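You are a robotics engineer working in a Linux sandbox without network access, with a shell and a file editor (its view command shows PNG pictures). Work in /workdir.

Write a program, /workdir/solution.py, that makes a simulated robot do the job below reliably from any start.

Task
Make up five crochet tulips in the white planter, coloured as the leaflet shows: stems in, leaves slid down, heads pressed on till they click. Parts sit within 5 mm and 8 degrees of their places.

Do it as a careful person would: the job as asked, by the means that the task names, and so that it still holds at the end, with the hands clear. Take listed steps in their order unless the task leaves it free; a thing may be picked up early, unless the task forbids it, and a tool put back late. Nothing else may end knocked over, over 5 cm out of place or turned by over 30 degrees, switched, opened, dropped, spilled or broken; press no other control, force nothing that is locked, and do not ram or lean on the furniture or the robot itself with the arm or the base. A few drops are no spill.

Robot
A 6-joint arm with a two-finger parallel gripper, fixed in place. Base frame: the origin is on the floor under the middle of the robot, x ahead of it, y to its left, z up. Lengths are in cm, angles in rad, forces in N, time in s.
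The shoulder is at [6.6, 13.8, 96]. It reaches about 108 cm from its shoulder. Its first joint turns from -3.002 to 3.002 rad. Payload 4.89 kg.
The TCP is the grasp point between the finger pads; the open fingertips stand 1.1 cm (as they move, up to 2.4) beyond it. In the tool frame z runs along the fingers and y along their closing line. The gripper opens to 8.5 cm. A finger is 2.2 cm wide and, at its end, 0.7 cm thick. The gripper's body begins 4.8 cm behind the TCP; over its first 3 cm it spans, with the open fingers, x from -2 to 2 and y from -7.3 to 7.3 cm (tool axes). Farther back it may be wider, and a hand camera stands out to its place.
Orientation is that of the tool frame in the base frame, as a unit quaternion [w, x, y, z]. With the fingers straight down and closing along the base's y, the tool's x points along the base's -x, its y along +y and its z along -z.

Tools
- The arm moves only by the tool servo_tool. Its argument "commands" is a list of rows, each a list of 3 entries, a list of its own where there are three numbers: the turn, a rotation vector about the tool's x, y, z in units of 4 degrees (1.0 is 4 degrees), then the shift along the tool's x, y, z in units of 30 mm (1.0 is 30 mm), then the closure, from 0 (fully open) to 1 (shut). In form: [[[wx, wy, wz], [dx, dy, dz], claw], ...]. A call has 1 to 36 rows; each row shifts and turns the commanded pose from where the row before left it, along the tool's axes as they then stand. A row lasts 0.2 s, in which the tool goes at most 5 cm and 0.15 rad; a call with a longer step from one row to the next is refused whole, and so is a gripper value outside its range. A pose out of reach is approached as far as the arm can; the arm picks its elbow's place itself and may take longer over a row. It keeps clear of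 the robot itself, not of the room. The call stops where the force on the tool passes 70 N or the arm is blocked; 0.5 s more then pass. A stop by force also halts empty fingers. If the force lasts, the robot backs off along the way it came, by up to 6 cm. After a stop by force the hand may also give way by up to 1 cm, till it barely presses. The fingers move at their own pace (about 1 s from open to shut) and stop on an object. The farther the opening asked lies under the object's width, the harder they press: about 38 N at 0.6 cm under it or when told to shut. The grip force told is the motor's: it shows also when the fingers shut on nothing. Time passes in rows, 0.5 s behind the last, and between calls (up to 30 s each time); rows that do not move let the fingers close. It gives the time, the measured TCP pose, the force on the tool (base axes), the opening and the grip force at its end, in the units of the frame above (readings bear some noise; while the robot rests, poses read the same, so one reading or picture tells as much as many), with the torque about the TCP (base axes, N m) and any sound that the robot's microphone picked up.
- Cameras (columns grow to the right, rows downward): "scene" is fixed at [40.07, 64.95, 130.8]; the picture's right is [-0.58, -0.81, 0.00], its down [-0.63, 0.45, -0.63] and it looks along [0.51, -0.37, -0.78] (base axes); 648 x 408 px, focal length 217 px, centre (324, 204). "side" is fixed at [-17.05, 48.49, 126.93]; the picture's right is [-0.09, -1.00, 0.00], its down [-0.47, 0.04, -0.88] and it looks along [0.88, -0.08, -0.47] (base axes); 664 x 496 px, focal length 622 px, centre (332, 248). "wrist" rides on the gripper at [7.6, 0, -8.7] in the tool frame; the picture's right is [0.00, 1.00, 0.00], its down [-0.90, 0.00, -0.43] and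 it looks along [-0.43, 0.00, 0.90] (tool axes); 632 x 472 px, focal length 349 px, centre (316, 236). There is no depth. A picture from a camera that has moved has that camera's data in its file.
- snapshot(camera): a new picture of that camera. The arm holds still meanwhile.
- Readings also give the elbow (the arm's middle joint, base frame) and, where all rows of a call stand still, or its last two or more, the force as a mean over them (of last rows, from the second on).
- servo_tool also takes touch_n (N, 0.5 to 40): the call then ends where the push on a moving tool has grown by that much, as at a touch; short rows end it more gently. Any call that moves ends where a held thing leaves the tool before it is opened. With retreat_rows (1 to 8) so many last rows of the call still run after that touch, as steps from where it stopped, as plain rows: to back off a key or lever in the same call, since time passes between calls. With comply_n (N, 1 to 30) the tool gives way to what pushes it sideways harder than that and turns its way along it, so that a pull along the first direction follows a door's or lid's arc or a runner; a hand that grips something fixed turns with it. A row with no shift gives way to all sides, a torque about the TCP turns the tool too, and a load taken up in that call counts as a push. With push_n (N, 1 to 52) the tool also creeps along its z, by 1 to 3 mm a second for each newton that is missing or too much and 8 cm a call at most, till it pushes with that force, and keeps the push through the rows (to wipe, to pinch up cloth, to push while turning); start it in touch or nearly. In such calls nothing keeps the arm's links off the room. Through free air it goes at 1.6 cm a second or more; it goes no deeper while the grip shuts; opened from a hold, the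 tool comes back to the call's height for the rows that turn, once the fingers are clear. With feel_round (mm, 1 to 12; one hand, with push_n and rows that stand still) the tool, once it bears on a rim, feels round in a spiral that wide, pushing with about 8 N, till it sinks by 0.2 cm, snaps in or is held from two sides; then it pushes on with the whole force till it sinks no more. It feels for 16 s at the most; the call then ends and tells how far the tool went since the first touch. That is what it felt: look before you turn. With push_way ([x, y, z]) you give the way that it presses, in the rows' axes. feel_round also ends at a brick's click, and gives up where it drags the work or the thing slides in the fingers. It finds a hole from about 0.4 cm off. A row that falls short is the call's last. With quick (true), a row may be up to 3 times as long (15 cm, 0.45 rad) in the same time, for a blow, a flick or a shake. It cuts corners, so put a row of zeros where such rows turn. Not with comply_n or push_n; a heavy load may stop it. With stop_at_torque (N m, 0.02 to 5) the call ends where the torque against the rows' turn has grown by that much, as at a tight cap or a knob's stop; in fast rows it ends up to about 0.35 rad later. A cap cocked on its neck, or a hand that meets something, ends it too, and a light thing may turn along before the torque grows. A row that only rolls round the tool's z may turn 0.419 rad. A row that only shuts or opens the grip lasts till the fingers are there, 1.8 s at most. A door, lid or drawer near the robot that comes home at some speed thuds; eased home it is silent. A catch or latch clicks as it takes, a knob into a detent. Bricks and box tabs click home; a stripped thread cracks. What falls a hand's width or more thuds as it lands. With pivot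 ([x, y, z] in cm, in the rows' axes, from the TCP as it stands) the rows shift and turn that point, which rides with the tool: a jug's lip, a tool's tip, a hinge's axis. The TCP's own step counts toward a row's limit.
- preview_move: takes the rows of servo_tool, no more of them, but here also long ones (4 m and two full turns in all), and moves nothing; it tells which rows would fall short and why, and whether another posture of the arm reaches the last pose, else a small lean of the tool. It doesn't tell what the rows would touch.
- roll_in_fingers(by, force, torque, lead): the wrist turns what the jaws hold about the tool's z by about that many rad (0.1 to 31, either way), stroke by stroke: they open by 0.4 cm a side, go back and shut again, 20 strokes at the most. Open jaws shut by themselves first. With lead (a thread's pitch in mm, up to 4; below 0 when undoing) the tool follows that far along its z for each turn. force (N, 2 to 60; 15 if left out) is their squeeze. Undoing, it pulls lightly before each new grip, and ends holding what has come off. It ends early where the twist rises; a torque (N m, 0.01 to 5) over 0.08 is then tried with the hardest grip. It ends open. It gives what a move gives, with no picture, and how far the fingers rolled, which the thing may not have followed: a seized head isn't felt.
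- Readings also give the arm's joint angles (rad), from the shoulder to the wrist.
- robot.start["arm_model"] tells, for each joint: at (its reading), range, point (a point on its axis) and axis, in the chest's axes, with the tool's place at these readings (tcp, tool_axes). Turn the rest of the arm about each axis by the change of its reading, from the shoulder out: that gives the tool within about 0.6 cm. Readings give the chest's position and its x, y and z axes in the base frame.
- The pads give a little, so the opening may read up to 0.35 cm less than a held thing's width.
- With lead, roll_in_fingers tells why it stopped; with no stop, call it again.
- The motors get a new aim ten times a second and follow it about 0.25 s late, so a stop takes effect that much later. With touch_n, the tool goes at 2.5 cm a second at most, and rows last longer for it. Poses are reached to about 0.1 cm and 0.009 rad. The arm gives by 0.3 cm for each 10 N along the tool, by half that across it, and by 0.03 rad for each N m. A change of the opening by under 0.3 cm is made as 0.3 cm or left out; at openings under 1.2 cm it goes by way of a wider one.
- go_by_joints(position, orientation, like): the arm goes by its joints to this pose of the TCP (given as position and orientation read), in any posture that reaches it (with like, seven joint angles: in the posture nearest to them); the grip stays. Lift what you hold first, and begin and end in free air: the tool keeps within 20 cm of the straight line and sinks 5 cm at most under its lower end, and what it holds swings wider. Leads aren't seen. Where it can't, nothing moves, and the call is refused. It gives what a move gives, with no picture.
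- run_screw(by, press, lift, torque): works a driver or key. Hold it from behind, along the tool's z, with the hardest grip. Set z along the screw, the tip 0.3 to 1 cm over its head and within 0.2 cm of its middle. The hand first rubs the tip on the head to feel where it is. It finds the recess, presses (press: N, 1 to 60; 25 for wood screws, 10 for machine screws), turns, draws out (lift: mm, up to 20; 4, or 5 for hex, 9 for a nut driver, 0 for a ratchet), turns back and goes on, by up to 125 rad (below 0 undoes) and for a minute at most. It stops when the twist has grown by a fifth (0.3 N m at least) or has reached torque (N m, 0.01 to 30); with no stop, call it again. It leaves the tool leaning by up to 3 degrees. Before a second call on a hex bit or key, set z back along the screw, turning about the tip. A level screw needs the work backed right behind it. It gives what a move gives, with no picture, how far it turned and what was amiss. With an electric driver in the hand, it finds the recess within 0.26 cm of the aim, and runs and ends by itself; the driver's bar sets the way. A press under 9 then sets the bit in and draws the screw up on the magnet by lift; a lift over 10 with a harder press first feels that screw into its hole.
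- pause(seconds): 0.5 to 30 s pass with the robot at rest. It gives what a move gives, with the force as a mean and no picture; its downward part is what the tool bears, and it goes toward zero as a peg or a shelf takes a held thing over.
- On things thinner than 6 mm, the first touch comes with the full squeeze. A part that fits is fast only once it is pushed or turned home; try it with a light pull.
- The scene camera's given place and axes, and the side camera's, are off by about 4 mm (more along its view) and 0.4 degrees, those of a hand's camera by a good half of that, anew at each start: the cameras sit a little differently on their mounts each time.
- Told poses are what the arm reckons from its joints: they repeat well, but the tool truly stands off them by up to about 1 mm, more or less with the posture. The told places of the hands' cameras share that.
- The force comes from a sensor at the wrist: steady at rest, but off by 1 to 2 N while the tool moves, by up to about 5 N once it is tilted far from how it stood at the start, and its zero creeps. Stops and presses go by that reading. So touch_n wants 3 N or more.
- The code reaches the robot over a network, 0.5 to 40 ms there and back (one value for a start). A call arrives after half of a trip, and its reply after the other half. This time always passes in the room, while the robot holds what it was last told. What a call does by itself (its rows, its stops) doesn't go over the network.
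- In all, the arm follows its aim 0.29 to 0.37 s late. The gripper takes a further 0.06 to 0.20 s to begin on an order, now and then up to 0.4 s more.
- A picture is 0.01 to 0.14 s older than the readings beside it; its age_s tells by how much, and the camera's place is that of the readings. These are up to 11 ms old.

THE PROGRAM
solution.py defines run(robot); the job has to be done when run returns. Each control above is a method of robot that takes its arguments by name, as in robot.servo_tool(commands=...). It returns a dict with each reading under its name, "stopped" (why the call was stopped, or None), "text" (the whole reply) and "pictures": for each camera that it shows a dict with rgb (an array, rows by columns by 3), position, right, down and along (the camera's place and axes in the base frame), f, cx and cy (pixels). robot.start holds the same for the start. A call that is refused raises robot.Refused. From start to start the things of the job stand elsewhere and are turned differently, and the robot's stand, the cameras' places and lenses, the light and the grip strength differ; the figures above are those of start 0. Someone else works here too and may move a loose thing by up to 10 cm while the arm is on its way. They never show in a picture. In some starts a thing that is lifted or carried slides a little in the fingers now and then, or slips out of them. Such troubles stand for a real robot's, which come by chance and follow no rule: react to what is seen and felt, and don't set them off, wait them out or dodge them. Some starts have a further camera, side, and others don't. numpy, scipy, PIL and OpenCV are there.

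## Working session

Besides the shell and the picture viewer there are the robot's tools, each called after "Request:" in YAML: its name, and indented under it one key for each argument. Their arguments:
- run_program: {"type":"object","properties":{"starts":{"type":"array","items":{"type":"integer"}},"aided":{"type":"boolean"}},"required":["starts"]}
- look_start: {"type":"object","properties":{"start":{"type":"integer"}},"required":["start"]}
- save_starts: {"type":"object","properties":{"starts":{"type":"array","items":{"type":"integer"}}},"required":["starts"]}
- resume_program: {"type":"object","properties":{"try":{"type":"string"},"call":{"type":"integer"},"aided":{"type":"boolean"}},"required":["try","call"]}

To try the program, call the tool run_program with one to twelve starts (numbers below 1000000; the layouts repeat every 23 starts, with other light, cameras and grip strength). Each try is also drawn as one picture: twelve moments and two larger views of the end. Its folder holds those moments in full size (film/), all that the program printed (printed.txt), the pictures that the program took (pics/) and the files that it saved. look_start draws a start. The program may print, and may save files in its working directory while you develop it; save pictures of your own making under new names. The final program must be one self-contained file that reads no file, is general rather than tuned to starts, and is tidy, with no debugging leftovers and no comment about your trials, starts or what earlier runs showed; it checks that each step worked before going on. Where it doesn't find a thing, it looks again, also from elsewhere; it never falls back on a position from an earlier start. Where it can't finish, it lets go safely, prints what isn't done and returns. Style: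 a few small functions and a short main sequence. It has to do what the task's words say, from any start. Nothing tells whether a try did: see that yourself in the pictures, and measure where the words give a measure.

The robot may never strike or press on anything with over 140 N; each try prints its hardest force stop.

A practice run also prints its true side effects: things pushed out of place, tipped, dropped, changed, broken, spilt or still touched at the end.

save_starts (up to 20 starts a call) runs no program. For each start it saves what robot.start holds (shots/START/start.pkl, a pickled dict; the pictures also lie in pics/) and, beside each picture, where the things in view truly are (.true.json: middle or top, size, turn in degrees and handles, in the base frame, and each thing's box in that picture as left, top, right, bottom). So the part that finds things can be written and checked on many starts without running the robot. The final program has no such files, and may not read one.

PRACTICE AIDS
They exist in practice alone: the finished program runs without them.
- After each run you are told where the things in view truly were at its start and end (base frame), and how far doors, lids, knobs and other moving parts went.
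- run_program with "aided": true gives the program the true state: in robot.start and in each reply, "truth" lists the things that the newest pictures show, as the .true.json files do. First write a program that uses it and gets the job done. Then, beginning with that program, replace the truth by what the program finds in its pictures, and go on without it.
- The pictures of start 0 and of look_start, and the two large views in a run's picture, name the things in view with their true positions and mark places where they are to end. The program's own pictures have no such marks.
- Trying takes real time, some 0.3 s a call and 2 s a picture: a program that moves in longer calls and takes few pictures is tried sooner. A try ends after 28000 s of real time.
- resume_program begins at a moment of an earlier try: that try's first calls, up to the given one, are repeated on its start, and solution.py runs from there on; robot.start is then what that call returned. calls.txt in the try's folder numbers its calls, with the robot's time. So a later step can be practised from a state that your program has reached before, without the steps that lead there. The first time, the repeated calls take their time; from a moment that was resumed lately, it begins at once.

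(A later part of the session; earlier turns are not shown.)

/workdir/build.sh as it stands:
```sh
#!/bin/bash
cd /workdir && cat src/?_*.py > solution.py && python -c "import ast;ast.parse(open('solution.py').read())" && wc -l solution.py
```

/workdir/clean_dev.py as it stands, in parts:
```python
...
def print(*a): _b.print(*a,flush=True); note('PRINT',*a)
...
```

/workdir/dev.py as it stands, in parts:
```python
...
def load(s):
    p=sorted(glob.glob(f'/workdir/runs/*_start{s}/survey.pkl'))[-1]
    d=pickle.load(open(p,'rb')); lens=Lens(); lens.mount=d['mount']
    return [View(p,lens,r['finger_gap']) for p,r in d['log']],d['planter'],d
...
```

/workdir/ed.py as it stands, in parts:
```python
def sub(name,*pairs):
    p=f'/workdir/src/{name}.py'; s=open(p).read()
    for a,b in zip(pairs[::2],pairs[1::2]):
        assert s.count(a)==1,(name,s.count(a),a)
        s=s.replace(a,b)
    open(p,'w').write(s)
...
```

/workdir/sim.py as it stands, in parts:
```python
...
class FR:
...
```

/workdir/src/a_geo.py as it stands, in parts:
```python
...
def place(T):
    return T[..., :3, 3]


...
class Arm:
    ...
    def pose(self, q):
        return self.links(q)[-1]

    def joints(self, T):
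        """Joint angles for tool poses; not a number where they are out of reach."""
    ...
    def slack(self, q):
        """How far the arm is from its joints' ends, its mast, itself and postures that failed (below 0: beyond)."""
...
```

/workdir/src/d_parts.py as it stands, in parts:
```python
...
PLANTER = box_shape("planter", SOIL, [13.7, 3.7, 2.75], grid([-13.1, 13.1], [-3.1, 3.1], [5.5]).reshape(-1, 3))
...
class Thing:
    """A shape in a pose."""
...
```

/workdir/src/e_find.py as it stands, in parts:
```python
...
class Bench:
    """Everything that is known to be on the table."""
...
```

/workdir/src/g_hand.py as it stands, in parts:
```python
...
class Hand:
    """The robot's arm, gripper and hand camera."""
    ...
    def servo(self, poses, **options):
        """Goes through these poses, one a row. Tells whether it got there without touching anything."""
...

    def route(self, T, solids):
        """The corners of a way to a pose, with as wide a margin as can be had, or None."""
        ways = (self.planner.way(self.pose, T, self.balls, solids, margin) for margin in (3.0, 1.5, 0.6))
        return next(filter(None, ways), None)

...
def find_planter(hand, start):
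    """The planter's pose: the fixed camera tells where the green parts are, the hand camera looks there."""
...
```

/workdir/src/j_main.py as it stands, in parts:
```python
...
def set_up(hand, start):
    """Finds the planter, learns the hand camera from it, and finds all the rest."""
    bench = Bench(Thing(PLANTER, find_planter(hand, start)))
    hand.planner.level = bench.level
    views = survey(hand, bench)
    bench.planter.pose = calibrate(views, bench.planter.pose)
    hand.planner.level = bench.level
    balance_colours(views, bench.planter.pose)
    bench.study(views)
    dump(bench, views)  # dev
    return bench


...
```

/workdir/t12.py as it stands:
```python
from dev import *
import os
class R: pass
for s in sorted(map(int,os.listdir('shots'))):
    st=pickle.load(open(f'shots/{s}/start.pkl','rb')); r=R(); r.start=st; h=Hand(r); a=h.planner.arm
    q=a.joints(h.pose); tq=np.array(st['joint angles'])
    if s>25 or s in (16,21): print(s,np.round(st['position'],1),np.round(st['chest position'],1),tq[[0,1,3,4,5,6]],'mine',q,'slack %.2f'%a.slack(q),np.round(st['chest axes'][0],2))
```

```bash
cd /workdir && export OMP_NUM_THREADS=1 OPENBLAS_NUM_THREADS=1 && ./build.sh && python t12.py; cat src/h_skills.py
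```

```text
1759 solution.py
16 [ 18.5 -51.1 109. ] [-0.  0. 96.] [-1.59  0.05  1.66  1.7   1.57 -1.59] mine [-1.59  0.05  1.66  1.7   1.57 -1.59] slack 0.13 [1. 0. 0.]
21 [ 34.7 -28.9 107.3] [-0. -0. 96.] [-1.12 -0.25  1.96  1.72  1.57 -1.13] mine [-1.12 -0.25  1.96  1.72  1.57 -1.12] slack 0.15 [1. 0. 0.]
131 [  2.6 -50.5 108.6] [ 0. -0. 96.] [-1.91  0.    1.72  1.72  1.57 -1.91] mine [-1.91  0.    1.72  1.72  1.57 -1.91] slack -0.06 [1. 0. 0.]
136 [  2.3 -48.3 100.3] [ 0.  0. 96.] [-1.93 -0.    1.94  1.94  1.57 -1.93] mine [-1.93 -0.    1.94  1.94  1.57 -1.93] slack -0.06 [1. 0. 0.]
200 [  5.  -55.8 105.9] [ 0. -0. 96.] [-1.83  0.14  1.64  1.77  1.57 -1.83] mine [-1.83  0.14  1.64  1.78  1.57 -1.83] slack -0.01 [1. 0. 0.]
201 [ 28.6 -42.7 107.4] [-0.  0. 96.] [-1.36 -0.05  1.8   1.75  1.57 -1.36] mine [-1.37 -0.05  1.8   1.75  1.57 -1.37] slack 0.16 [1. 0. 0.]
202 [ 34.9 -48.7 105.5] [ 0.  0. 96.] [-1.28  0.16  1.62  1.78  1.57 -1.27] mine [-1.28  0.16  1.63  1.78  1.57 -1.27] slack 0.15 [1. 0. 0.]
203 [ 16.7 -53.1 109. ] [ 0.  0. 96.] [-1.62  0.09  1.61  1.7   1.57 -1.62] mine [-1.62  0.09  1.61  1.7   1.57 -1.62] slack 0.11 [1. 0. 0.]
204 [  9.3 -60.5 100.4] [-0. -0. 96.] [-1.74  0.28  1.61  1.89  1.57 -1.74] mine [-1.74  0.28  1.6   1.88  1.57 -1.74] slack 0.04 [1. 0. 0.]
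205 [ 13.6 -45.1 107.8] [-0. -0. 96.] [-1.7  -0.12  1.85  1.73  1.57 -1.7 ] mine [-1.7  -0.12  1.85  1.73  1.57 -1.7 ] slack 0.06 [1. 0. 0.]
206 [ 50.  -38.2 104.7] [-0. -0. 96.] [-0.95  0.2   1.59  1.8   1.57 -0.95] mine [-0.95  0.2   1.59  1.79  1.57 -0.95] slack 0.15 [1. 0. 0.]
207 [ 58.5  -2.4 103.4] [ 0. -0. 96.] [-0.3   0.07  1.78  1.85  1.57 -0.3 ] mine [-0.3   0.07  1.78  1.85  1.57 -0.3 ] slack 0.18 [1. 0. 0.]
208 [ 57.2   2.7 107.7] [-0.  0. 96.] [-0.21  0.02  1.72  1.74  1.57 -0.21] mine [-0.21  0.02  1.72  1.74  1.57 -0.21] slack 0.19 [ 1. -0.  0.]
209 [ 37.1 -44.9 106.8] [-0.  0. 96.] [-1.21  0.1   1.65  1.76  1.57 -1.21] mine [-1.21  0.11  1.65  1.76  1.57 -1.21] slack 0.15 [1. 0. 0.]
210 [ 25.6 -36.3 103.1] [ 0.  0. 96.] [-1.41 -0.21  2.04  1.84  1.57 -1.41] mine [-1.41 -0.21  2.04  1.84  1.57 -1.41] slack 0.16 [1. 0. 0.]
211 [ 16.   46.7 110.5] [-0.  0. 96.] [ 1.07 -0.07  1.74  1.67  1.57  1.07] mine [ 1.08 -0.08  1.74  1.67  1.57  1.08] slack 0.26 [1. 0. 0.]
212 [ 33.8 -32.1 100.2] [-0. -0. 96.] [-1.18 -0.15  2.08  1.92  1.57 -1.18] mine [-1.18 -0.15  2.08  1.92  1.57 -1.18] slack 0.14 [1. 0. 0.]
213 [ 44.2 -16.5 105. ] [ 0.  0. 96.] [-0.74 -0.21  2.    1.78  1.57 -0.74] mine [-0.74 -0.21  2.    1.78  1.57 -0.74] slack 0.15 [1. 0. 0.]
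214 [ 45.  -10.1 103.1] [-0.  0. 96.] [-0.59 -0.23  2.06  1.83  1.57 -0.59] mine [-0.59 -0.23  2.07  1.83  1.57 -0.59] slack 0.16 [1. 0. 0.]
215 [ 12.8 -56.1 108.1] [-0. -0. 96.] [-1.69  0.14  1.57  1.72  1.57 -1.69] mine [-1.69  0.14  1.57  1.72  1.57 -1.69] slack 0.07 [1. 0. 0.]
216 [ 51.3 -23.1 105.3] [-0. -0. 96.] [-0.74  0.02  1.78  1.81  1.57 -0.74] mine [-0.74  0.02  1.78  1.81  1.57 -0.74] slack 0.15 [ 1. -0.  0.]
217 [ 34.7 -54.2 106.2] [ 0. -0. 96.] [-1.3   0.27  1.47  1.74  1.57 -1.3 ] mine [-1.3   0.27  1.47  1.74  1.57 -1.3 ] slack 0.16 [1. 0. 0.]


# ---------------------------------------------------------------- taking and placing

TIP_HEIGHT = STEM_LENGTH - STEM_DEPTH
# How deep a part goes in, how deep it has to be to count as caught, and the spacing of the search for its mouth.
FITS = {"stem": (STEM_DEPTH, 1.2, 0.12), "leaf": (TIP_HEIGHT, 2.0, 0.06), "head": (SOCKET_DEPTH, 0.5, 0.12)}
LIFT = {"stem": 3.6, "leaf": 2.5, "head": 2.5}


class Seat:
    """The place of one part in the planter, and the mouth (a hole or a stem's tip) that leads to it."""

    def __init__(self, bench, shape, hole):
        self.bench, self.shape, self.hole = bench, shape, hole
        self.clicked, self.passed, self.mended = False, False, 0
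        self.depth, self.caught, self.play = FITS[shape.name]

    @property
    def mouth(self):
        hole = self.bench.planter.pose @ shift(HOLES[self.hole])
        return Thing(RING, hole) if self.shape is STEM else Thing(TIP, hole @ shift(-STEM_DEPTH * Z))

    @property
    def goal(self):
        """The part as it is to end; leaves point across the planter."""
        pose = self.bench.planter.pose @ turn(np.pi / 2 * Z)
        pose[:3, 3] = self.mouth.middle - self.depth * Z
        return Thing(self.shape, pose)

    @property
    def part(self):
        """The part that is on this seat or on its way down to it."""
        for thing in self.bench.of(self.shape):
            off = place(thing.pose) - place(self.goal.pose)
            if np.hypot(off[0], off[1]) < 0.8 and -0.8 < off[2] < self.depth + 0.3 and axis(thing.pose)[2] > 0.8:
                return thing
        return None

    @property
    def done(self):
        """Whether the part is home; one that has passed once, or resists mending, is judged less strictly."""
        part, goal = self.part, self.goal
        if not part:
            return False
        off, allowed = part.middle - goal.middle, 1.0 if self.passed else min(0.65 + 0.15 * self.mended, 1.0)
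        home = abs(off[2]) < 0.45 and between(axis(part.pose), Z) < 7 * DEG
        if self.shape is LEAF:
            home &= abs(axis(part.pose, 0) @ axis(goal.pose, 1)) < np.sin(6.5 * DEG * allowed)
        elif self.shape is not STEM:
            home &= self.clicked and np.hypot(off[0], off[1]) < 0.5 * allowed
        self.passed |= home
        return home

    def rate(self, planner, grips, solids):
        """For each grip, the cost of seating the part with it, and the tool's pose when it lets go."""
        drops = (0, 2.5, 5, 7.2) if self.shape is LEAF else (0,)
        ends = [Thing(self.shape, shift(drop * Z) @ self.goal.pose) for drop in drops]
        rated = [planner.rate(grips.settled, end, solids, self.depth - drop + 1.5) for drop, end in zip(drops, ends)]
        costs = np.array([cost + 0.22 * drop for drop, (cost, _) in zip(drops, rated)])
        return costs.min(0), np.array([poses for _, poses in rated])[costs.argmin(0), np.arange(costs.shape[1])]


def grasp(hand, bench, part, grip, T):
    """Closes the fingers on a part, after a last look at it."""
    hand.gap = grip.gap
    hand.travel(T @ shift(-STANDOFF * Z), bench.solids())
    view, screens = hand.look(), bench.screens()
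    bench.glance(view)
    seen = at_rest(fit(part, [view], screens, (0.2, 0.2, 0.05, 0.02, 0.02, 0.05)))
    note(" look", part.shape.name, part.middle, seen.middle - part.middle, np.round(support(seen, [view], screens), 2))  # dev
    if support(seen, [view], screens)[0] > 0.4:
        T, part.pose = seen.pose @ inverse(part.pose) @ T, seen.pose
    elif share_missing(part, view, screens) > 0.2:
        raise Trouble(f"the {part.shape.name} has been moved")
    hand.slide(T @ shift(-0.6 * STANDOFF * Z))
    if not hand.slide(T, 0.5, touch_n=6) and apart(hand.pose, T) > 0.4:
        raise Trouble(f"something is in the way of the {part.shape.name}")
    hand.set_gap(0.0)
    note(" grasp", hand.reading["finger_gap"], hand.reading["grasp_force"], place(inverse(T) @ hand.pose), hand.reading["wrist_force"])  # dev
    if not max(SHUT, grip.width - 0.4) < hand.reading["finger_gap"] < grip.width + 0.35:
        hand.set_gap(grip.gap)
        raise Trouble(f"the fingers missed the {part.shape.name}")
    bench.things.remove(part)
    hand.load, hand.grip = Thing(part.shape, inverse(grip.pose if grip.settled is None else grip.settled)), grip


def refit_load(hand, views):
    """Finds how the part really sits in the fingers, even if it has turned or slid in them."""
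    views, load = [view.from_tool() for view in views], hand.load
    sway, gain = (0.03, 0.25) if load.shape.name == "head" else (0.08, 0.12)
    best = fit(load, views, (), (0.25, 0.1, 0.25, 0.03, sway, 0.03))
    share = support(best, views, slack=2.5)[0]
    note(" load", best.middle - hand.load.middle, rotvec(best.pose @ inverse(hand.load.pose)) / DEG, np.round(support(best, views, slack=2.5), 2))  # dev
    slips = [turn(angle * DEG * Y) @ load.pose for angle in (0, 10, -10, 22, -22, 38, -38)]
    for pose in slips + [load.pose @ shift(slid * Z) for slid in (-1, -2, 1)]:
        if share > 0.8:
            break
        other = fit(Thing(load.shape, pose), views, (), (1, 0.15, 1, 0.05, 0.3, 0.05), 40)
        if support(other, views, slack=2.5)[0] > share + gain:
            best, share = other, support(other, views, slack=2.5)[0]
            note("  slid", best.middle - hand.load.middle, rotvec(best.pose @ inverse(hand.load.pose)) / DEG, round(share, 2))  # dev
    if share > 0.25:
        hand.load = best


def vantage_points(hand, bench, mouth, P):
    """Two poses of the tool, with the load near P, from which the camera sees the mouth."""
    offsets = np.concatenate([circle(0, 1), circle(2.5, 8), circle(4.5, 8)])
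    offsets = np.concatenate([offsets + height * Z for height in (2.2, 3.5, 5, 7.5)])
    poses = shift(offsets) @ P @ inverse(hand.load.pose)
    marks = mouth.middle + 0.6 * np.array([X, -X, Y, -Y, Z] + [-2 * Z, -4 * Z] * (mouth.shape is TIP))
    local = carry(inverse(poses), marks)
    bearing = carry(inverse(CAMERA), local)
    seen = np.all(np.abs(bearing[..., :2]) < bearing[..., 2:] * [0.75, 0.55], -1)
    for body in hand_solids(hand.reading["finger_gap"])[:10] + hand.load.solids:
        seen &= ~blocks_sight(place(CAMERA), local, body)
    eyes = place(poses @ CAMERA)
    for body in (body for head in HEADS.values() for thing in bench.of(head) for body in thing.solids):
        seen &= ~np.array([blocks_sight(eye, marks, body) for eye in eyes])
    worth = seen.mean(1) - 0.04 * np.linalg.norm(offsets, axis=1)
    worth[hand.planner.clearance(poses, hand.balls, bench.solids()) < 0.6] = -np.inf
    rays = unit(mouth.middle - eyes)
    pairs = worth[:, None] + worth + 2.0 * np.minimum(between(rays[:, None], rays), 0.35)
    if not np.isfinite(pairs.max()):
        raise Trouble("there is no room over the planter")
    return sorted(poses[list(np.unravel_index(pairs.argmax(), pairs.shape))], key=lambda T: -T[2, 3])


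def find_mouth(mouth, views):
    """The mouth as the pictures show it; a stem may lean any way in its hole."""
    foot = mouth.middle - STEM_LENGTH * Z
    leans = np.concatenate([circle(0, 1), circle(1.1 * DEG, 6), circle(2.2 * DEG, 11)])
    guesses = [Thing(mouth.shape, shift(foot) @ turn(lean) @ shift(-foot) @ mouth.pose) for lean in leans]
    fits = [fit(guess, views, (), (0.2, 0.2, 0.06, 0.003, 0.003, 0.003), 6) for guess in guesses]
    seen = max(fits, key=lambda fitted: support(fitted, views)[0] - 0.1 * np.linalg.norm(fitted.middle - mouth.middle))
    note(" mouth", seen.middle - mouth.middle, np.round(support(seen, views), 2))  # dev
    if support(seen, views)[0] < 0.2 or np.linalg.norm(seen.middle - mouth.middle) > 0.8:
        raise Trouble("the planter or its stem is not where it was")
    return seen


def aim(hand, bench, seat, P):
    """Looks at the load and at the mouth together; gives the pose of the load with its foot at the mouth."""
    mouth, views = seat.mouth, []
    for T in vantage_points(hand, bench, mouth, shift(mouth.middle - place(P)) @ P):
        hand.travel(T, bench.solids())
        views.append(hand.look())
    refit_load(hand, views)
    return shift(find_mouth(mouth, views).middle - place(P)) @ P


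def feel_in(hand, seat, P, spacing):
    """Lowers the load gently at the points of a spiral about P until it goes into the mouth."""
    height = 1.0
    hand.heard = ""  # dev
    for k in range(18):
        offset = spacing * np.sqrt(k) * heading(2.4 * k)
        hand.slide_load(shift(offset + height * Z) @ P)
        hand.slide_load(shift(offset - (seat.caught + 0.25) * Z) @ P, 0.12, touch_n=3.5)
        foot = hand.pose @ hand.load.pose
        note(" peck", offset[:2], place(foot) - place(P), hand.reading["wrist_force"], hand.heard)  # dev
        height = place(foot)[2] - place(P)[2] + 0.4
        if height < 0.4 - seat.caught:
            return True
        if height > 1.1:
            break
        hand.slide_load(shift(0.4 * Z) @ foot)
    hand.slide_load(shift(max(height, 1.2) * Z) @ P, 0.5)
    return False


def height_of(hand, P):
    """How far the load is above the pose P."""
    return place(hand.pose @ hand.load.pose)[2] - place(P)[2]


def push_home(hand, seat, P):
    """Takes a load that is in its mouth down to P. Tells whether it may be let go."""
    with contextlib.suppress(Trouble):
        if seat.shape.name == "head":
            return press_on(hand, seat, P)
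        for force in (7, 10, 14, 18):
            hand.slide_load(shift((height_of(hand, P) + 0.3 * (force > 7)) * Z) @ P, 0.15)
            if hand.slide_load(shift(min(height_of(hand, P), 0.6) * Z) @ P, 0.5, touch_n=force):
                break
            note(" stuck", place(hand.pose @ hand.load.pose) - place(P), hand.reading["wrist_force"])  # dev
        hand.slide_load(shift(-0.3 * Z) @ P, 0.15, touch_n=5)
        note(" home", place(hand.pose @ hand.load.pose) - place(P), hand.reading["wrist_force"], hand.heard)  # dev
    if not hand.load:
        raise Trouble("the part has slipped out of the fingers")
    return True


def press_on(hand, seat, P):
    """Presses a head harder and harder till it clicks, unless it has missed the stem's tip."""
    hand.heard, clicked = "", seat.clicked
    for force in (6, 12, 20, 30, 42):
        hand.slide_load(shift(-(0.3 + 0.035 * force) * Z) @ P, 0.12, touch_n=force)
        note(" press", force, place(hand.pose @ hand.load.pose) - place(P), hand.reading["wrist_force"], hand.heard)  # dev
        clicked = clicked or "snap" in hand.heard or "click" in hand.heard
        if clicked or abs(height_of(hand, P)) > 0.42:
            break
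    seat.clicked = clicked or abs(height_of(hand, P)) < 0.2
    hand.slide_load(shift((height_of(hand, P) + 2.0 * (not seat.clicked)) * Z) @ P, 0.1 if seat.clicked else 0.4)
    return seat.clicked


def let_go(hand, bench, expected):
    """Opens, backs away, and looks whether the part has stayed as expected."""
    hand.load = None
    hand.set_gap(hand.grip.gap)
    bench.things.append(expected)
    hand.slide(hand.pose @ shift(-3 * Z), 0.6)
    poses = hand.pose @ shift(np.outer(np.linspace(3 - STANDOFF, 0, 7), Z))
    hand.slide(poses[np.argmax(hand.planner.arm.slack(hand.planner.arm.joints(poses)) > 0)])
    view, screens = hand.look(), bench.screens()
    seen = fit(expected, [view], screens, (0.15, 0.15, 0.1, 0.02, 0.02, 0.3))
    note(" left", seen.middle - expected.middle, rotvec(seen.pose @ inverse(expected.pose)) / DEG, np.round(support(seen, [view], screens), 2))  # dev
    if support(seen, [view], screens)[0] < 0.3:
        raise Trouble(f"the {expected.shape.name} has not stayed where it was put")
    expected.pose = at_rest(seen).pose


def insert(hand, bench, seat, T):
    """Puts the load on its seat; T is the tool's pose at the end."""
    P = T @ hand.load.pose
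    above = place(P)[2] - seat.mouth.middle[2]
    for attempt in range(3):
        start = aim(hand, bench, seat, P)
        line = shift(np.outer(np.linspace(above, 0, 6), Z)) @ start @ inverse(hand.load.pose)
        if hand.planner.clearance(line, hand_balls(round(hand.reading["finger_gap"], 1)), bench.solids()).min() < -0.1:
            raise Trouble("the part has shifted in the fingers")
        hand.travel(shift(1.2 * Z) @ line[-1], bench.solids())
        seat.clicked = seat.passed = False
        if feel_in(hand, seat, start, seat.play * (1 + 0.4 * attempt)):
            lean = (place(start) - place(P)) * (seat.shape is not STEM)
            found = place(hand.pose @ hand.load.pose) - place(start)
            if push_home(hand, seat, shift((found - lean) * [1, 1, 0] + above * Z) @ start):
                return let_go(hand, bench, seat.goal)
    raise Trouble(f"the {seat.shape.name} does not go in")


def set_down(hand, bench, T):
    """Puts the load down on the table; T is the tool's pose at the end."""
    P = T @ hand.load.pose
    hand.travel(shift(2.0 * Z) @ T, bench.solids())
    view = hand.look()
    bench.glance(view)
    refit_load(hand, [view])
    hand.slide_load(shift(0.8 * Z) @ P)
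    hand.slide_load(shift(-0.3 * Z) @ P, 0.1, touch_n=3.5)
    note(" down", place(hand.pose @ hand.load.pose) - place(P))  # dev
    let_go(hand, bench, Thing(hand.load.shape, P))
```

```bash
cd /workdir && cat src/i_job.py; cat dev.py ed.py lg.py build.sh final.sh
```

```text
# ---------------------------------------------------------------- the job

ORDER = ((STEM, range(5)), (LEAF, range(5)), (HEADS[RED], [2]), (HEADS[YELLOW], [1, 3]), (HEADS[PINK], [0, 4]))
RESTS = {"leaf": [np.eye(4), shift([-4, 0, 0.82]) @ turn(72 * DEG * Y), shift([0, 4, 0.87]) @ turn(86 * DEG * X)],
         "head": [shift([-2.4, 0, 1.8]) @ turn(np.pi / 2 * Y)], "stem": [shift([-7.1, 0, 0.4]) @ turn(np.pi / 2 * Y)]}
Effort = collections.namedtuple("Effort", "rough brush drop")
EFFORTS = (Effort(False, 0, 0), Effort(True, 0, 0), Effort(True, 0.3, 0), Effort(True, 0.6, 0), Effort(True, 0.6, 2.0))


def room_about(thing, solids):
    centres, radii = balls_of(thing.solids)
    return min((distance(centres, body) - radii).min() for body in solids)


class Job:
    """Decides from what is on the bench what to do next, and does it."""

    def __init__(self, hand, bench):
        self.hand, self.bench, self.planner = hand, bench, hand.planner
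        self.seats = [Seat(bench, shape, hole) for shape, holes in ORDER for hole in holes]
        self.spare_moves, self.setbacks, self.most_done, self.rounds_held = 6, 0, 0, 0
        self.dice = np.random.default_rng(0)

    def open_seats(self):
        """The unfinished seats of the leaflet's next step, the farthest first."""
        left = [seat for seat in self.seats if not seat.done]
        step = [seat for seat in left if seat.shape is left[0].shape]
        return sorted(step, key=lambda seat: -np.linalg.norm(seat.mouth.middle[:2]))

    def loose(self, *shapes):
        """The parts of these shapes that are not on a seat."""
        seated = [seat.part for seat in self.seats]
        return [thing for thing in self.bench.things if thing.shape in shapes and thing not in seated]

    def solids_later(self, part):
        """What will stand about a loose part when its turn comes."""
        gone = self.loose(STEM) + (self.loose(LEAF) if part.shape is not LEAF else [])
        row = [seat.goal for seat in self.seats if seat.shape.name != "head" or part.shape is not LEAF]
        return self.bench.solids(gone + [part]) + [body for thing in row for body in thing.solids]

    def free_spots(self, shape, solids):
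        """Poses in which a part could rest on bare table, spot by spot, the roomiest first."""
        ground = self.bench.ground
        cells = ground.cells[::3, ::3].reshape(-1, 3)
        bare = ndimage.binary_dilation(ground.bare, iterations=5)[::3, ::3].ravel()
        cells = cells[bare & (ground.inside(cells) > 3.5)]
        room = np.min([distance(cells + height * Z, body) for body in solids for height in (1.5, 7)], 0)
        reach = np.linalg.norm(cells - self.planner.arm.shoulder, axis=1)
        worth = np.minimum(room, 8) + 0.5 * np.minimum(ground.inside(cells), 9) - 0.3 * np.maximum(reach - 85, 0)
        worth -= 0.04 * np.linalg.norm(cells - self.bench.planter.middle, axis=1)
        worth[room < 3.2] = -np.inf
        for _ in range(8):
            if np.isfinite(worth.max()):
                spot = cells[worth.argmax()]
                worth[np.linalg.norm(cells - spot, axis=1) < 5] = -np.inf
                rests = (Thing(shape, level_pose([*spot, yaw]) @ rest)
                         for rest in RESTS[shape.name] for yaw in np.arange(10) * np.pi / 5)
                yield [rest for rest in rests if room_about(rest, solids) > 1.0]

    def stopover(self, part, grips, costs, onward, later, drop=0.0):
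        """The best way to put a part down, or let it drop a little, so that an onward grip can take it."""
        best, now, lift = (np.inf, None, None), self.bench.solids([part]), LIFT[part.shape.name]
        usable = np.argsort(costs)[:min(np.isfinite(costs).sum(), 14)]
        for rests in self.free_spots(part.shape, now + later) if len(usable) else ():
            for rest in rests:
                released = Thing(rest.shape, shift(drop * Z) @ rest.pose)
                down, poses = self.planner.rate(grips[usable].settled, released, now, 2.0)
                down += costs[usable]
                if down.min() < best[0]:
                    again = (self.planner.rate(onward, rest, later, lift)[0] + onward.cost).min() if onward else 0
                    if down.min() + again < best[0]:
                        best = (down.min() + again, usable[down.argmin()], poses[down.argmin()])
            if best[0] < costs.min() + 2.6:
                break
        return best

    def picks(self, part, grips, brush=0.0, lift=None):
        """The cost and the tool's pose for each grip on a part, if the hand may brush other things by so much.

        A part that lies under another costs more. After setbacks some whim varies the choice.
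        """
        solids, lift = self.bench.solids([part]), lift or LIFT[part.shape.name]
        costs, poses = self.planner.rate(grips, part, [(T, half, radius - brush) for T, half, radius in solids], lift)
        under = room_about(Thing(part.shape, shift((lift + 1.5) * Z) @ part.pose), solids) < 0
        return costs + grips.cost + 3 * under + 0.5 * self.setbacks * self.dice.random(len(costs)), poses

    def onward_grips(self, seat):
        """The grips that suit a seat, with what they cost there."""
        grips = grips_for(seat.shape.name)
        costs = seat.rate(self.planner, grips, self.bench.solids())[0] + grips.cost
        return Grips(row._replace(cost=cost) for row, cost in zip(grips.rows, costs) if np.isfinite(cost))

    def take(self, part, grip, T):
        """Grips a part and lifts it till it is free."""
        grasp(self.hand, self.bench, part, grip, T)
        self.rounds_held = 0
        lifts = shift(np.outer(LIFT[part.shape.name] + np.arange(0, 9, 2), Z)) @ self.hand.pose
        free = self.planner.clearance(lifts, self.hand.balls, self.bench.solids()) > 0.2
        self.hand.slide(lifts[free.argmax()], 0.8)

    def shift_part(self, parts, onward, efforts, later=None):
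        """Moves one of the parts to where it can be gripped better. Tells whether there is such a move."""
        for (rough, brush, drop), part in itertools.product(efforts, parts):
            grips = grips_for(part.shape.name, rough)
            costs, poses = self.picks(part, grips, brush)
            cost, k, T = self.stopover(part, grips, costs, onward, later or self.bench.solids([part]), drop)
            if np.isfinite(cost):
                note("SHIFT", part.shape.name, part.middle, "to", place(T), round(cost, 2), k, rough, brush, drop)  # dev
                self.take(part, grips.rows[k], poses[k])
                set_down(self.hand, self.bench, T)
                return True
        return False

    def make_room(self):
        """Brings forward a part that the stems would shut in. Tells whether there was one."""
        for part in self.loose(LEAF, *HEADS.values()):
            grips, later, lift = grips_for(part.shape.name), self.solids_later(part), LIFT[part.shape.name]
            if not getattr(part, "reachable", False) and self.spare_moves:
                part.reachable = True
                then = self.planner.rate(grips, part, later, lift + 4)[0].min()
                now = self.bench.solids([part])
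                if then > 1.6 and then >= self.planner.rate(grips, part, now, lift)[0].min() + 0.3:
                    self.spare_moves -= 1
                    if self.shift_part([part], grips, EFFORTS[:2], later):
                        return True
        return False

    def mend(self, seat):
        """Grips a part that is on its seat but not home, and takes it there."""
        part, grips = seat.part, Grips(row for row in grips_for(seat.shape.name).rows if row.settled is None)
        costs, poses = self.picks(part, grips, 0.1 * self.setbacks, 0.1)
        homes = seat.goal.pose @ spins_of(seat.shape)
        motion = homes[np.linalg.norm(rotvec(inverse(homes) @ part.pose), axis=1).argmin()] @ inverse(part.pose)
        costs += np.minimum(self.planner.costs(motion @ poses, grips.gap, self.bench.solids([part]), 0.1), 10)
        if not np.isfinite(costs.min()):
            raise Trouble(f"the {seat.shape.name} cannot be reached on its seat")
        k = costs.argmin()
        note("MEND", seat.shape.name, seat.hole, k, costs[k], "t", self.hand.reading["clock"])  # dev
        grasp(self.hand, self.bench, part, grips.rows[k], poses[k])
        seat.mended += 1
        held = self.hand.pose @ self.hand.load.pose
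        push_home(self.hand, seat, homes[np.linalg.norm(rotvec(inverse(homes) @ held), axis=1).argmin()])
        let_go(self.hand, self.bench, seat.goal)

    def carry_on(self, seats):
        """Seats what the hand already holds; if that cannot be done or keeps failing, puts it down."""
        load, solids = self.hand.load, self.bench.solids()
        grip = Grips([self.hand.grip._replace(pose=inverse(load.pose), settled=None)])
        self.rounds_held += 1
        for seat in seats if self.rounds_held % 4 else ():
            cost, T = seat.rate(self.planner, grip, solids)
            if seat.shape is load.shape and not seat.part and np.isfinite(cost[0]):
                return insert(self.hand, self.bench, seat, T[0])
        for drop in (0.0, 1.0, 2.0, 3.5):
            cost, _, T = self.stopover(load, grip, np.zeros(1), None, solids, drop)
            if np.isfinite(cost):
                return set_down(self.hand, self.bench, T)
        raise Trouble("there is no place to put the part down")

    def step(self):
        """Seats one more part, or does what has to come before that."""
        seats = self.open_seats()
        shape, grips = seats[0].shape, grips_for(seats[0].shape.name)
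        if self.hand.load:
            return self.carry_on(seats)
        for seat in seats:
            if seat.part:
                return self.mend(seat)
        if len(seats) == 5 and shape is STEM and self.make_room():
            return None
        parts = self.loose(shape)
        if not parts:
            raise Trouble(f"a {shape.name} is missing")
        picks = [self.picks(part, grips) for part in parts]
        costs = np.array([cost for cost, _ in picks])
        for seat in seats:
            seating, ends = seat.rate(self.planner, grips, self.bench.solids())
            total = costs + seating
            if np.isfinite(total.min()):
                i, k = np.unravel_index(total.argmin(), total.shape)
                note("PLACE", shape.name, seat.hole, "grip", k, np.round([costs[i, k], seating[k], grips.cost[k]], 2), "t", self.hand.reading["clock"])  # dev
                self.take(parts[i], grips.rows[k], picks[i][1][k])
                return insert(self.hand, self.bench, seat, ends[k])
        onward = self.onward_grips(seats[0])
        if onward.rows and self.shift_part([parts[i] for i in np.argsort(costs.min(1))], onward, EFFORTS):
            return None
        raise Trouble(f"no grip gets a {shape.name} to its place")

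    def advance(self):
        """Takes steps while a seat is open; each further part that is home wipes out the setbacks."""
        for _ in range(30):
            done = sum(seat.done for seat in self.seats)
            if done > self.most_done:
                self.most_done, self.setbacks = done, 0
            if self.open_seats():
                self.step()
import sys,pickle,json,glob,time
from sheet import sheet
for f in sorted(x[:-3] for x in __import__('os').listdir('/workdir/src') if x[1]=='_'):
    exec(open(f'/workdir/src/{f}.py').read())
from builtins import print
def note(*a): print(*a)
PAL=np.array([[0,0,0],[90,130,190],[0,200,0],[255,120,200],[230,0,0],[255,230,0],[200,160,90],[100,50,20],[240,240,240],[90,90,90]],np.uint8)
def load(s):
    p=sorted(glob.glob(f'/workdir/runs/*_start{s}/survey.pkl'))[-1]
    d=pickle.load(open(p,'rb')); lens=Lens(); lens.mount=d['mount']
    return [View(p,lens,r['finger_gap']) for p,r in d['log']],d['planter'],d
def truth(s):
    return json.load(open(f'/workdir/shots/{s}/pics/000_scene.true.json'))['things']
np.set_printoptions(precision=2,suppress=True,linewidth=200)
def draw(view,things,scale=1,screens=()):
    im=cv2.resize(view.rgb[:,:,::-1],None,fx=scale,fy=scale,interpolation=cv2.INTER_CUBIC)
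    for t in things:
        P,N,C=outline(view,t)
        for p in view.project(P):
            if np.abs(p).max()<2000: cv2.circle(im,tuple(np.rint(((p+.5)*scale-.5)*8).astype(int).tolist()),6,(255,0,255) if t.shape.name!='head' else (255,255,0),-1,cv2.LINE_AA,3)
    return im
NAMES={PINK:'pink',RED:'red',YELLOW:'yellow'}
def tname(t):
    return {'stem':'tulip stem','leaf':'leaf pair','planter':'white planter'}.get(t.shape.name) or (NAMES[t.shape.colour]+' tulip head' if t.shape.name=='head' else None)
def tcentre(t):
    return carry(t.pose,np.array([[0,0,{'stem':7.1,'leaf':4.14,'planter':2.75,'head':2.45}[t.shape.name]]]))[0]
def check(bench,T,verbose=False):
    out=[]
    for t in T:
        c=[b for b in bench.things if tname(b)==t['name']]
        if not c: out.append('MISSING '+t['name']); continue
        b=min(c,key=lambda b:np.linalg.norm(tcentre(b)-t['centre'])); e=tcentre(b)-t['centre']; dt=between(axis(b.pose),Z)/DEG-t['tilt']
        if verbose or np.linalg.norm(e)>0.25 or abs(dt)>4 or getattr(b,'share',1)<.65: out.append(f"{t['name']} {e} tilt {t['tilt']}{dt:+.1f} s{getattr(b,'share',1):.2f}")
    return out
def topmap(bench,extra=()):
    g=bench.ground; im=np.repeat((g.bare*120).astype(np.uint8)[...,None],3,2)
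    for body,col in [(b,(0,0,200)) for b in bench.fixed]+[(b,tuple(int(c) for c in PAL[t.shape.colour][::-1])) for t in bench.things for b in t.solids]+[(b,(255,0,0)) for b in extra]:
        P=carry(inverse(g.origin),corners(*body)); 
        if body is bench.fixed[0]: P=P[P[:,2]>-1]
        uv=((P[:,:2]-[-70,-50])/CELL)[:,::-1]
        cv2.polylines(im,[cv2.convexHull(np.rint(uv).astype(np.int32))],True,col)
    return im.transpose(1,0,2)[::-1][30:230].copy()
def sub(name,*pairs):
    p=f'/workdir/src/{name}.py'; s=open(p).read()
    for a,b in zip(pairs[::2],pairs[1::2]):
        assert s.count(a)==1,(name,s.count(a),a)
        s=s.replace(a,b)
    open(p,'w').write(s)
def cut(name,start,end,new):
    p=f'/workdir/src/{name}.py'; s=open(p).read()
    assert s.count(start)==1,(name,s.count(start),start)
    i=s.index(start); j=s.index(end,i+1) if end else len(s)
    open(p,'w').write(s[:i]+new+s[j:])
from dev import *
from PIL import Image
SH={'block':BLOCK,'rack':RACK,'planter':PLANTER,'stem':STEM,'leaf':LEAF}
class Run:
    def __init__(s,name):
        s.dir=sorted(glob.glob(f'/workdir/runs/*{name}'))[-1]; s.d=pickle.load(open(s.dir+'/log.pkl','rb')); s.lens=Lens(); s.lens.mount=s.d['mount']; s.lens.cast=s.d['cast']
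        s.files=sorted(glob.glob(s.dir+'/pics/*wrist.png'),key=lambda f:int(f.split('/')[-1].split('_')[0])); s.files=s.files[len(s.files)-len(s.d['log']):]
    def view(s,k):
        p,r,l=s.d['log'][k]; return View(dict(p,rgb=np.array(Image.open(s.files[k]).convert('RGB'))),s.lens,r['finger_gap'])
    def load(s,k):
        l=s.d['log'][k][2]; return l and Thing(SH.get(l[0]) or HEADS[l[1]],l[2])
    def things(s,j): return [Thing(SH.get(n) or HEADS[c],P) for n,c,P in s.d['dumps'][j][2]]
    def views(s,j):
        n,c,_=s.d['dumps'][j]; return [s.view(k) for k in range(n-c,n)]
    def at(s,t): return int(np.argmin([abs(r['clock']-t) for _,r,_ in s.d['log']]))
#!/bin/bash
cd /workdir && cat src/?_*.py > solution.py && python -c "import ast;ast.parse(open('solution.py').read())" && wc -l solution.py
#!/bin/bash
cd /workdir
cat src/[a-j]_*.py | grep -v '# dev$' > solution.py
python -c "import ast;ast.parse(open('solution.py').read())" && wc -l solution.py
```

```bash
cd /workdir && export OMP_NUM_THREADS=1 OPENBLAS_NUM_THREADS=1 && python - <<'E'
from ed import *
sub('g_hand','''    def route(self, T, solids):''','''    def swing_forward(self):
        """Swings the raised arm about its first joint, if need be, till it is well away from its mast."""
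        arm = self.planner.arm
        q = arm.joints(self.pose)
        swing = np.clip(q[0], -1.45, 2.4) - q[0]
        if abs(swing) > 0.02:
            angles = np.linspace(0, swing, int(abs(swing) / 0.03) + 2)[1:]
            self.servo(arm.pose(q + np.outer(angles, [1, 0, 0, 0, 0, 1])))

    def route(self, T, solids):''')
sub('j_main','''    bench = Bench(Thing(PLANTER, find_planter(hand, start)))''','''    hand.swing_forward()
    bench = Bench(Thing(PLANTER, find_planter(hand, start)))''')
E
./build.sh; cat > t13.py <<'E'
from sim import *
for s in (131,136,200,204,205,211):
    st=pickle.load(open(f'shots/{s}/start.pkl','rb')); r=FR(st); h=r.h=Hand(r); a=h.planner.arm
    h.reading=dict(h.reading,text='')
    p0=place(h.pose); h.swing_forward(); q=a.joints(h.pose); print(s,p0,place(h.pose),q,a.slack(q))
E
python t13.py
```

```text
1769 solution.py
131 [  2.59 -50.53 108.59] [ 25.2  -46.87 108.59] [-1.45  0.    1.72  1.72  1.57 -1.45] 0.16334934315394065
136 [  2.28 -48.29 100.26] [ 24.93 -44.59 100.26] [-1.45 -0.    1.94  1.94  1.57 -1.45] 0.15416300728554616
200 [  4.98 -55.84 105.92] [ 25.84 -52.21 105.92] [-1.45  0.14  1.64  1.78  1.57 -1.45] 0.16068435417668153
204 [  9.27 -60.46 100.45] [ 26.4  -57.01 100.45] [-1.45  0.28  1.6   1.88  1.57 -1.45] 0.15605654528379595
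205 [ 13.64 -45.14 107.81] [ 24.57 -41.84 107.81] [-1.45 -0.12  1.85  1.73  1.57 -1.45] 0.16276461199012454
211 [ 15.99  46.72 110.5 ] [ 15.99  46.72 110.5 ] [ 1.08 -0.08  1.74  1.67  1.57  1.08] 0.26039342024641854
```

Request:
run_program:
  starts: [131,136,200,128]

```text
start 131: the program ran to its end; ended at 813 s after 426 calls; force stops 0; side effects: none; picture: runs/025_start131/film.png
truly, at the start (base frame, cm): white planter middle [53.9, -58.2, 76.7], turned 90.0 degrees; tulip stem middle [51.1, -33.2, 81.5], turned 179.0 degrees; leaf pair middle [46.9, -69.2, 76.6], turned 98.0 degrees; tulip stem middle [51.0, -38.4, 81.5], turned 179.0 degrees; leaf pair middle [62.8, -57.4, 78.1], turned -9.0 degrees; tulip stem middle [56.3, -33.3, 81.5], turned 179.0 degrees; leaf pair middle [41.8, -85.3, 76.1], turned -68.0 degrees; tulip stem middle [56.2, -38.5, 81.5], turned 179.0 degrees; leaf pair middle [36.5, -72.4, 78.1], turned -168.0 degrees; tulip stem middle [61.5, -36.0, 81.5], turned 179.0 degrees; leaf pair middle [52.7, -78.3, 78.1], turned -139.0 degrees; pink tulip head middle [46.2, -22.9, 75.8], turned 75.0 degrees; yellow tulip head middle [40.4, -49.5, 77.2], turned -38.0 degrees; red tulip head middle [53.9, -22.3, 75.8], turned -176.0 degrees; yellow tulip head middle [37.8, -43.2, 75.9], turned -161.0 degrees; pink tulip head middle [39.9, -21.4, 75.8], turned -131.0 degrees
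truly, at the end (base frame, cm): white planter middle [53.9, -58.2, 76.7], turned 90.0 degrees; tulip stem middle [54.0, -53.0, 82.7], turned 176.0 degrees; leaf pair middle [54.0, -47.8, 83.3], turned -2.0 degrees; tulip stem middle [53.9, -47.9, 82.7], turned -144.0 degrees; leaf pair middle [53.8, -68.6, 83.3], turned 0.0 degrees; tulip stem middle [53.9, -63.4, 82.7], turned 178.0 degrees; leaf pair middle [53.9, -53.0, 83.3], turned -180.0 degrees; tulip stem middle [53.9, -58.3, 82.7], turned -158.0 degrees; leaf pair middle [53.8, -58.2, 83.3], turned 180.0 degrees; tulip stem middle [53.9, -68.6, 82.7], turned 167.0 degrees; leaf pair middle [53.9, -63.4, 83.3], turned 180.0 degrees; pink tulip head middle [53.9, -68.6, 91.1], turned -155.0 degrees; yellow tulip head middle [53.9, -63.4, 91.1], turned -124.0 degrees; red tulip head middle [53.9, -58.3, 91.1], turned 138.0 degrees; yellow tulip head middle [54.0, -53.0, 91.1], turned 131.0 degrees; pink tulip head middle [53.9, -47.9, 91.1], turned 130.0 degrees

start 136: the program ran to its end; ended at 848 s after 415 calls; force stops 0; side effects: none; picture: runs/025_start136/film.png
truly, at the start (base frame, cm): white planter middle [22.8, -71.3, 76.7], turned -134.0 degrees; tulip stem middle [39.0, -54.3, 81.5], turned 144.0 degrees; leaf pair middle [35.3, -73.6, 78.1], turned 31.0 degrees; tulip stem middle [35.9, -58.5, 81.5], turned 144.0 degrees; leaf pair middle [23.4, -84.6, 78.1], turned -134.0 degrees; tulip stem middle [43.2, -57.4, 81.5], turned 144.0 degrees; leaf pair middle [7.8, -85.9, 78.1], turned 44.0 degrees; tulip stem middle [40.1, -61.6, 81.5], turned 144.0 degrees; leaf pair middle [-0.3, -74.4, 78.1], turned -6.0 degrees; tulip stem middle [45.9, -62.5, 81.5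], turned 144.0 degrees; leaf pair middle [-8.5, -80.8, 78.1], turned 73.0 degrees; pink tulip head middle [14.9, -58.9, 75.8], turned -175.0 degrees; yellow tulip head middle [32.5, -81.6, 75.8], turned -83.0 degrees; red tulip head middle [47.1, -49.1, 75.8], turned -116.0 degrees; yellow tulip head middle [43.0, -44.0, 75.8], turned 94.0 degrees; pink tulip head middle [27.5, -43.7, 75.8], turned -77.0 degrees
truly, at the end (base frame, cm): white planter middle [22.8, -71.3, 76.7], turned -134.0 degrees; tulip stem middle [26.5, -67.6, 82.7], turned 150.0 degrees; leaf pair middle [30.1, -63.8, 83.3], turned 136.0 degrees; tulip stem middle [30.1, -63.8, 82.7], turned 62.0 degrees; leaf pair middle [19.3, -75.0, 83.3], turned 137.0 degrees; tulip stem middle [19.2, -75.0, 82.7], turned 16.0 degrees; leaf pair middle [22.8, -71.2, 83.3], turned -44.0 degrees; tulip stem middle [22.8, -71.3, 82.7], turned 40.0 degrees; leaf pair middle [15.5, -78.6, 83.3], turned 136.0 degrees; tulip stem middle [15.6, -78.7, 82.7], turned 100.0 degrees; leaf pair middle [26.4, -67.6, 83.3], turned 136.0 degrees; pink tulip head middle [30.1, -63.7, 91.1], turned -11.0 degrees; yellow tulip head middle [26.5, -67.6, 91.1], turned 96.0 degrees; red tulip head middle [22.8, -71.2, 91.1], turned 92.0 degrees; yellow tulip head middle [19.3, -75.0, 91.1], turned -164.0 degrees; pink tulip head middle [15.6, -78.7, 91.1], turned -5.0 degrees

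start 200: the program ran to its end; ended at 829 s after 431 calls; force stops 0; side effects: none; picture: runs/025_start200/film.png
truly, at the start (base frame, cm): white planter middle [53.9, -58.2, 76.7], turned 90.0 degrees; tulip stem middle [51.1, -33.2, 81.5], turned 179.0 degrees; leaf pair middle [46.9, -69.2, 76.6], turned 98.0 degrees; tulip stem middle [51.0, -38.4, 81.5], turned 179.0 degrees; leaf pair middle [62.8, -57.4, 78.1], turned -9.0 degrees; tulip stem middle [56.3, -33.3, 81.5], turned 179.0 degrees; leaf pair middle [41.8, -85.3, 76.1], turned -68.0 degrees; tulip stem middle [56.2, -38.5, 81.5], turned 179.0 degrees; leaf pair middle [36.5, -72.4, 78.1], turned -168.0 degrees; tulip stem middle [61.5, -36.0, 81.5], turned 179.0 degrees; leaf pair middle [52.7, -78.3, 78.1], turned -139.0 degrees; pink tulip head middle [46.2, -22.9, 75.8], turned 75.0 degrees; yellow tulip head middle [40.4, -49.5, 77.2], turned -38.0 degrees; red tulip head middle [53.9, -22.3, 75.8], turned -176.0 degrees; yellow tulip head middle [37.8, -43.2, 75.9], turned -161.0 degrees; pink tulip head middle [39.9, -21.4, 75.8], turned -131.0 degrees
truly, at the end (base frame, cm): white planter middle [53.9, -58.2, 76.7], turned 90.0 degrees; tulip stem middle [54.0, -53.0, 82.7], turned 177.0 degrees; leaf pair middle [54.0, -47.8, 83.3], turned -4.0 degrees; tulip stem middle [53.9, -47.8, 82.7], turned -147.0 degrees; leaf pair middle [53.9, -68.6, 83.3], turned -1.0 degrees; tulip stem middle [53.8, -63.4, 82.7], turned 177.0 degrees; leaf pair middle [53.9, -53.0, 83.3], turned -1.0 degrees; tulip stem middle [53.9, -58.2, 82.7], turned -158.0 degrees; leaf pair middle [53.9, -58.3, 83.3], turned 179.0 degrees; tulip stem middle [53.9, -68.6, 82.7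], turned 165.0 degrees; leaf pair middle [53.9, -63.4, 83.3], turned -180.0 degrees; pink tulip head middle [53.9, -68.6, 91.1], turned -161.0 degrees; yellow tulip head middle [53.9, -63.4, 91.1], turned -117.0 degrees; red tulip head middle [53.9, -58.2, 91.1], turned 132.0 degrees; yellow tulip head middle [54.0, -53.0, 91.1], turned 131.0 degrees; pink tulip head middle [53.9, -47.8, 91.1], turned 119.0 degrees

start 128: the program ran to its end; ended at 870 s after 446 calls; force stops 0; side effects: none; picture: runs/025_start128/film.png
truly, at the start (base frame, cm): white planter middle [61.3, -69.6, 76.7], turned -91.0 degrees; tulip stem middle [58.0, -46.2, 81.5], turned 178.0 degrees; leaf pair middle [41.4, -59.2, 78.1], turned 93.0 degrees; tulip stem middle [57.9, -51.4, 81.5], turned 178.0 degrees; leaf pair middle [59.9, -87.0, 78.1], turned 170.0 degrees; tulip stem middle [63.2, -46.3, 81.5], turned 178.0 degrees; leaf pair middle [69.5, -67.2, 78.1], turned 100.0 degrees; tulip stem middle [63.1, -51.5, 81.5], turned 178.0 degrees; leaf pair middle [52.2, -72.1, 76.1], turned 20.0 degrees; tulip stem middle [68.4, -49.1, 81.5], turned 178.0 degrees; leaf pair middle [50.1, -80.0, 78.1], turned -115.0 degrees; pink tulip head middle [51.0, -32.2, 75.8], turned 12.0 degrees; yellow tulip head middle [42.0, -43.9, 75.8], turned -101.0 degrees; red tulip head middle [59.6, -31.5, 75.8], turned -128.0 degrees; yellow tulip head middle [44.3, -32.9, 75.8], turned 1.0 degrees; pink tulip head middle [47.5, -49.9, 77.2], turned -27.0 degrees
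truly, at the end (base frame, cm): white planter middle [61.9, -69.5, 76.7], turned -90.0 degrees; tulip stem middle [61.9, -59.2, 82.7], turned -145.0 degrees; leaf pair middle [62.0, -80.0, 83.3], turned 0.0 degrees; tulip stem middle [62.1, -79.9, 82.7], turned 75.0 degrees; leaf pair middle [61.9, -69.5, 83.3], turned -178.0 degrees; tulip stem middle [61.9, -64.4, 82.7], turned -157.0 degrees; leaf pair middle [61.8, -59.1, 83.3], turned 180.0 degrees; tulip stem middle [61.9, -69.6, 82.7], turned 131.0 degrees; leaf pair middle [62.0, -74.8, 83.3], turned 0.0 degrees; tulip stem middle [62.0, -74.7, 82.7], turned 155.0 degrees; leaf pair middle [61.9, -64.4, 83.3], turned -1.0 degrees; pink tulip head middle [62.1, -79.9, 91.1], turned 95.0 degrees; yellow tulip head middle [61.9, -64.4, 91.1], turned 163.0 degrees; red tulip head middle [61.9, -69.6, 91.1], turned 163.0 degrees; yellow tulip head middle [62.0, -74.7, 91.1], turned 179.0 degrees; pink tulip head middle [61.9, -59.2, 91.1], turned 147.0 degrees
Looking again: the stem has not stayed where it was put
```

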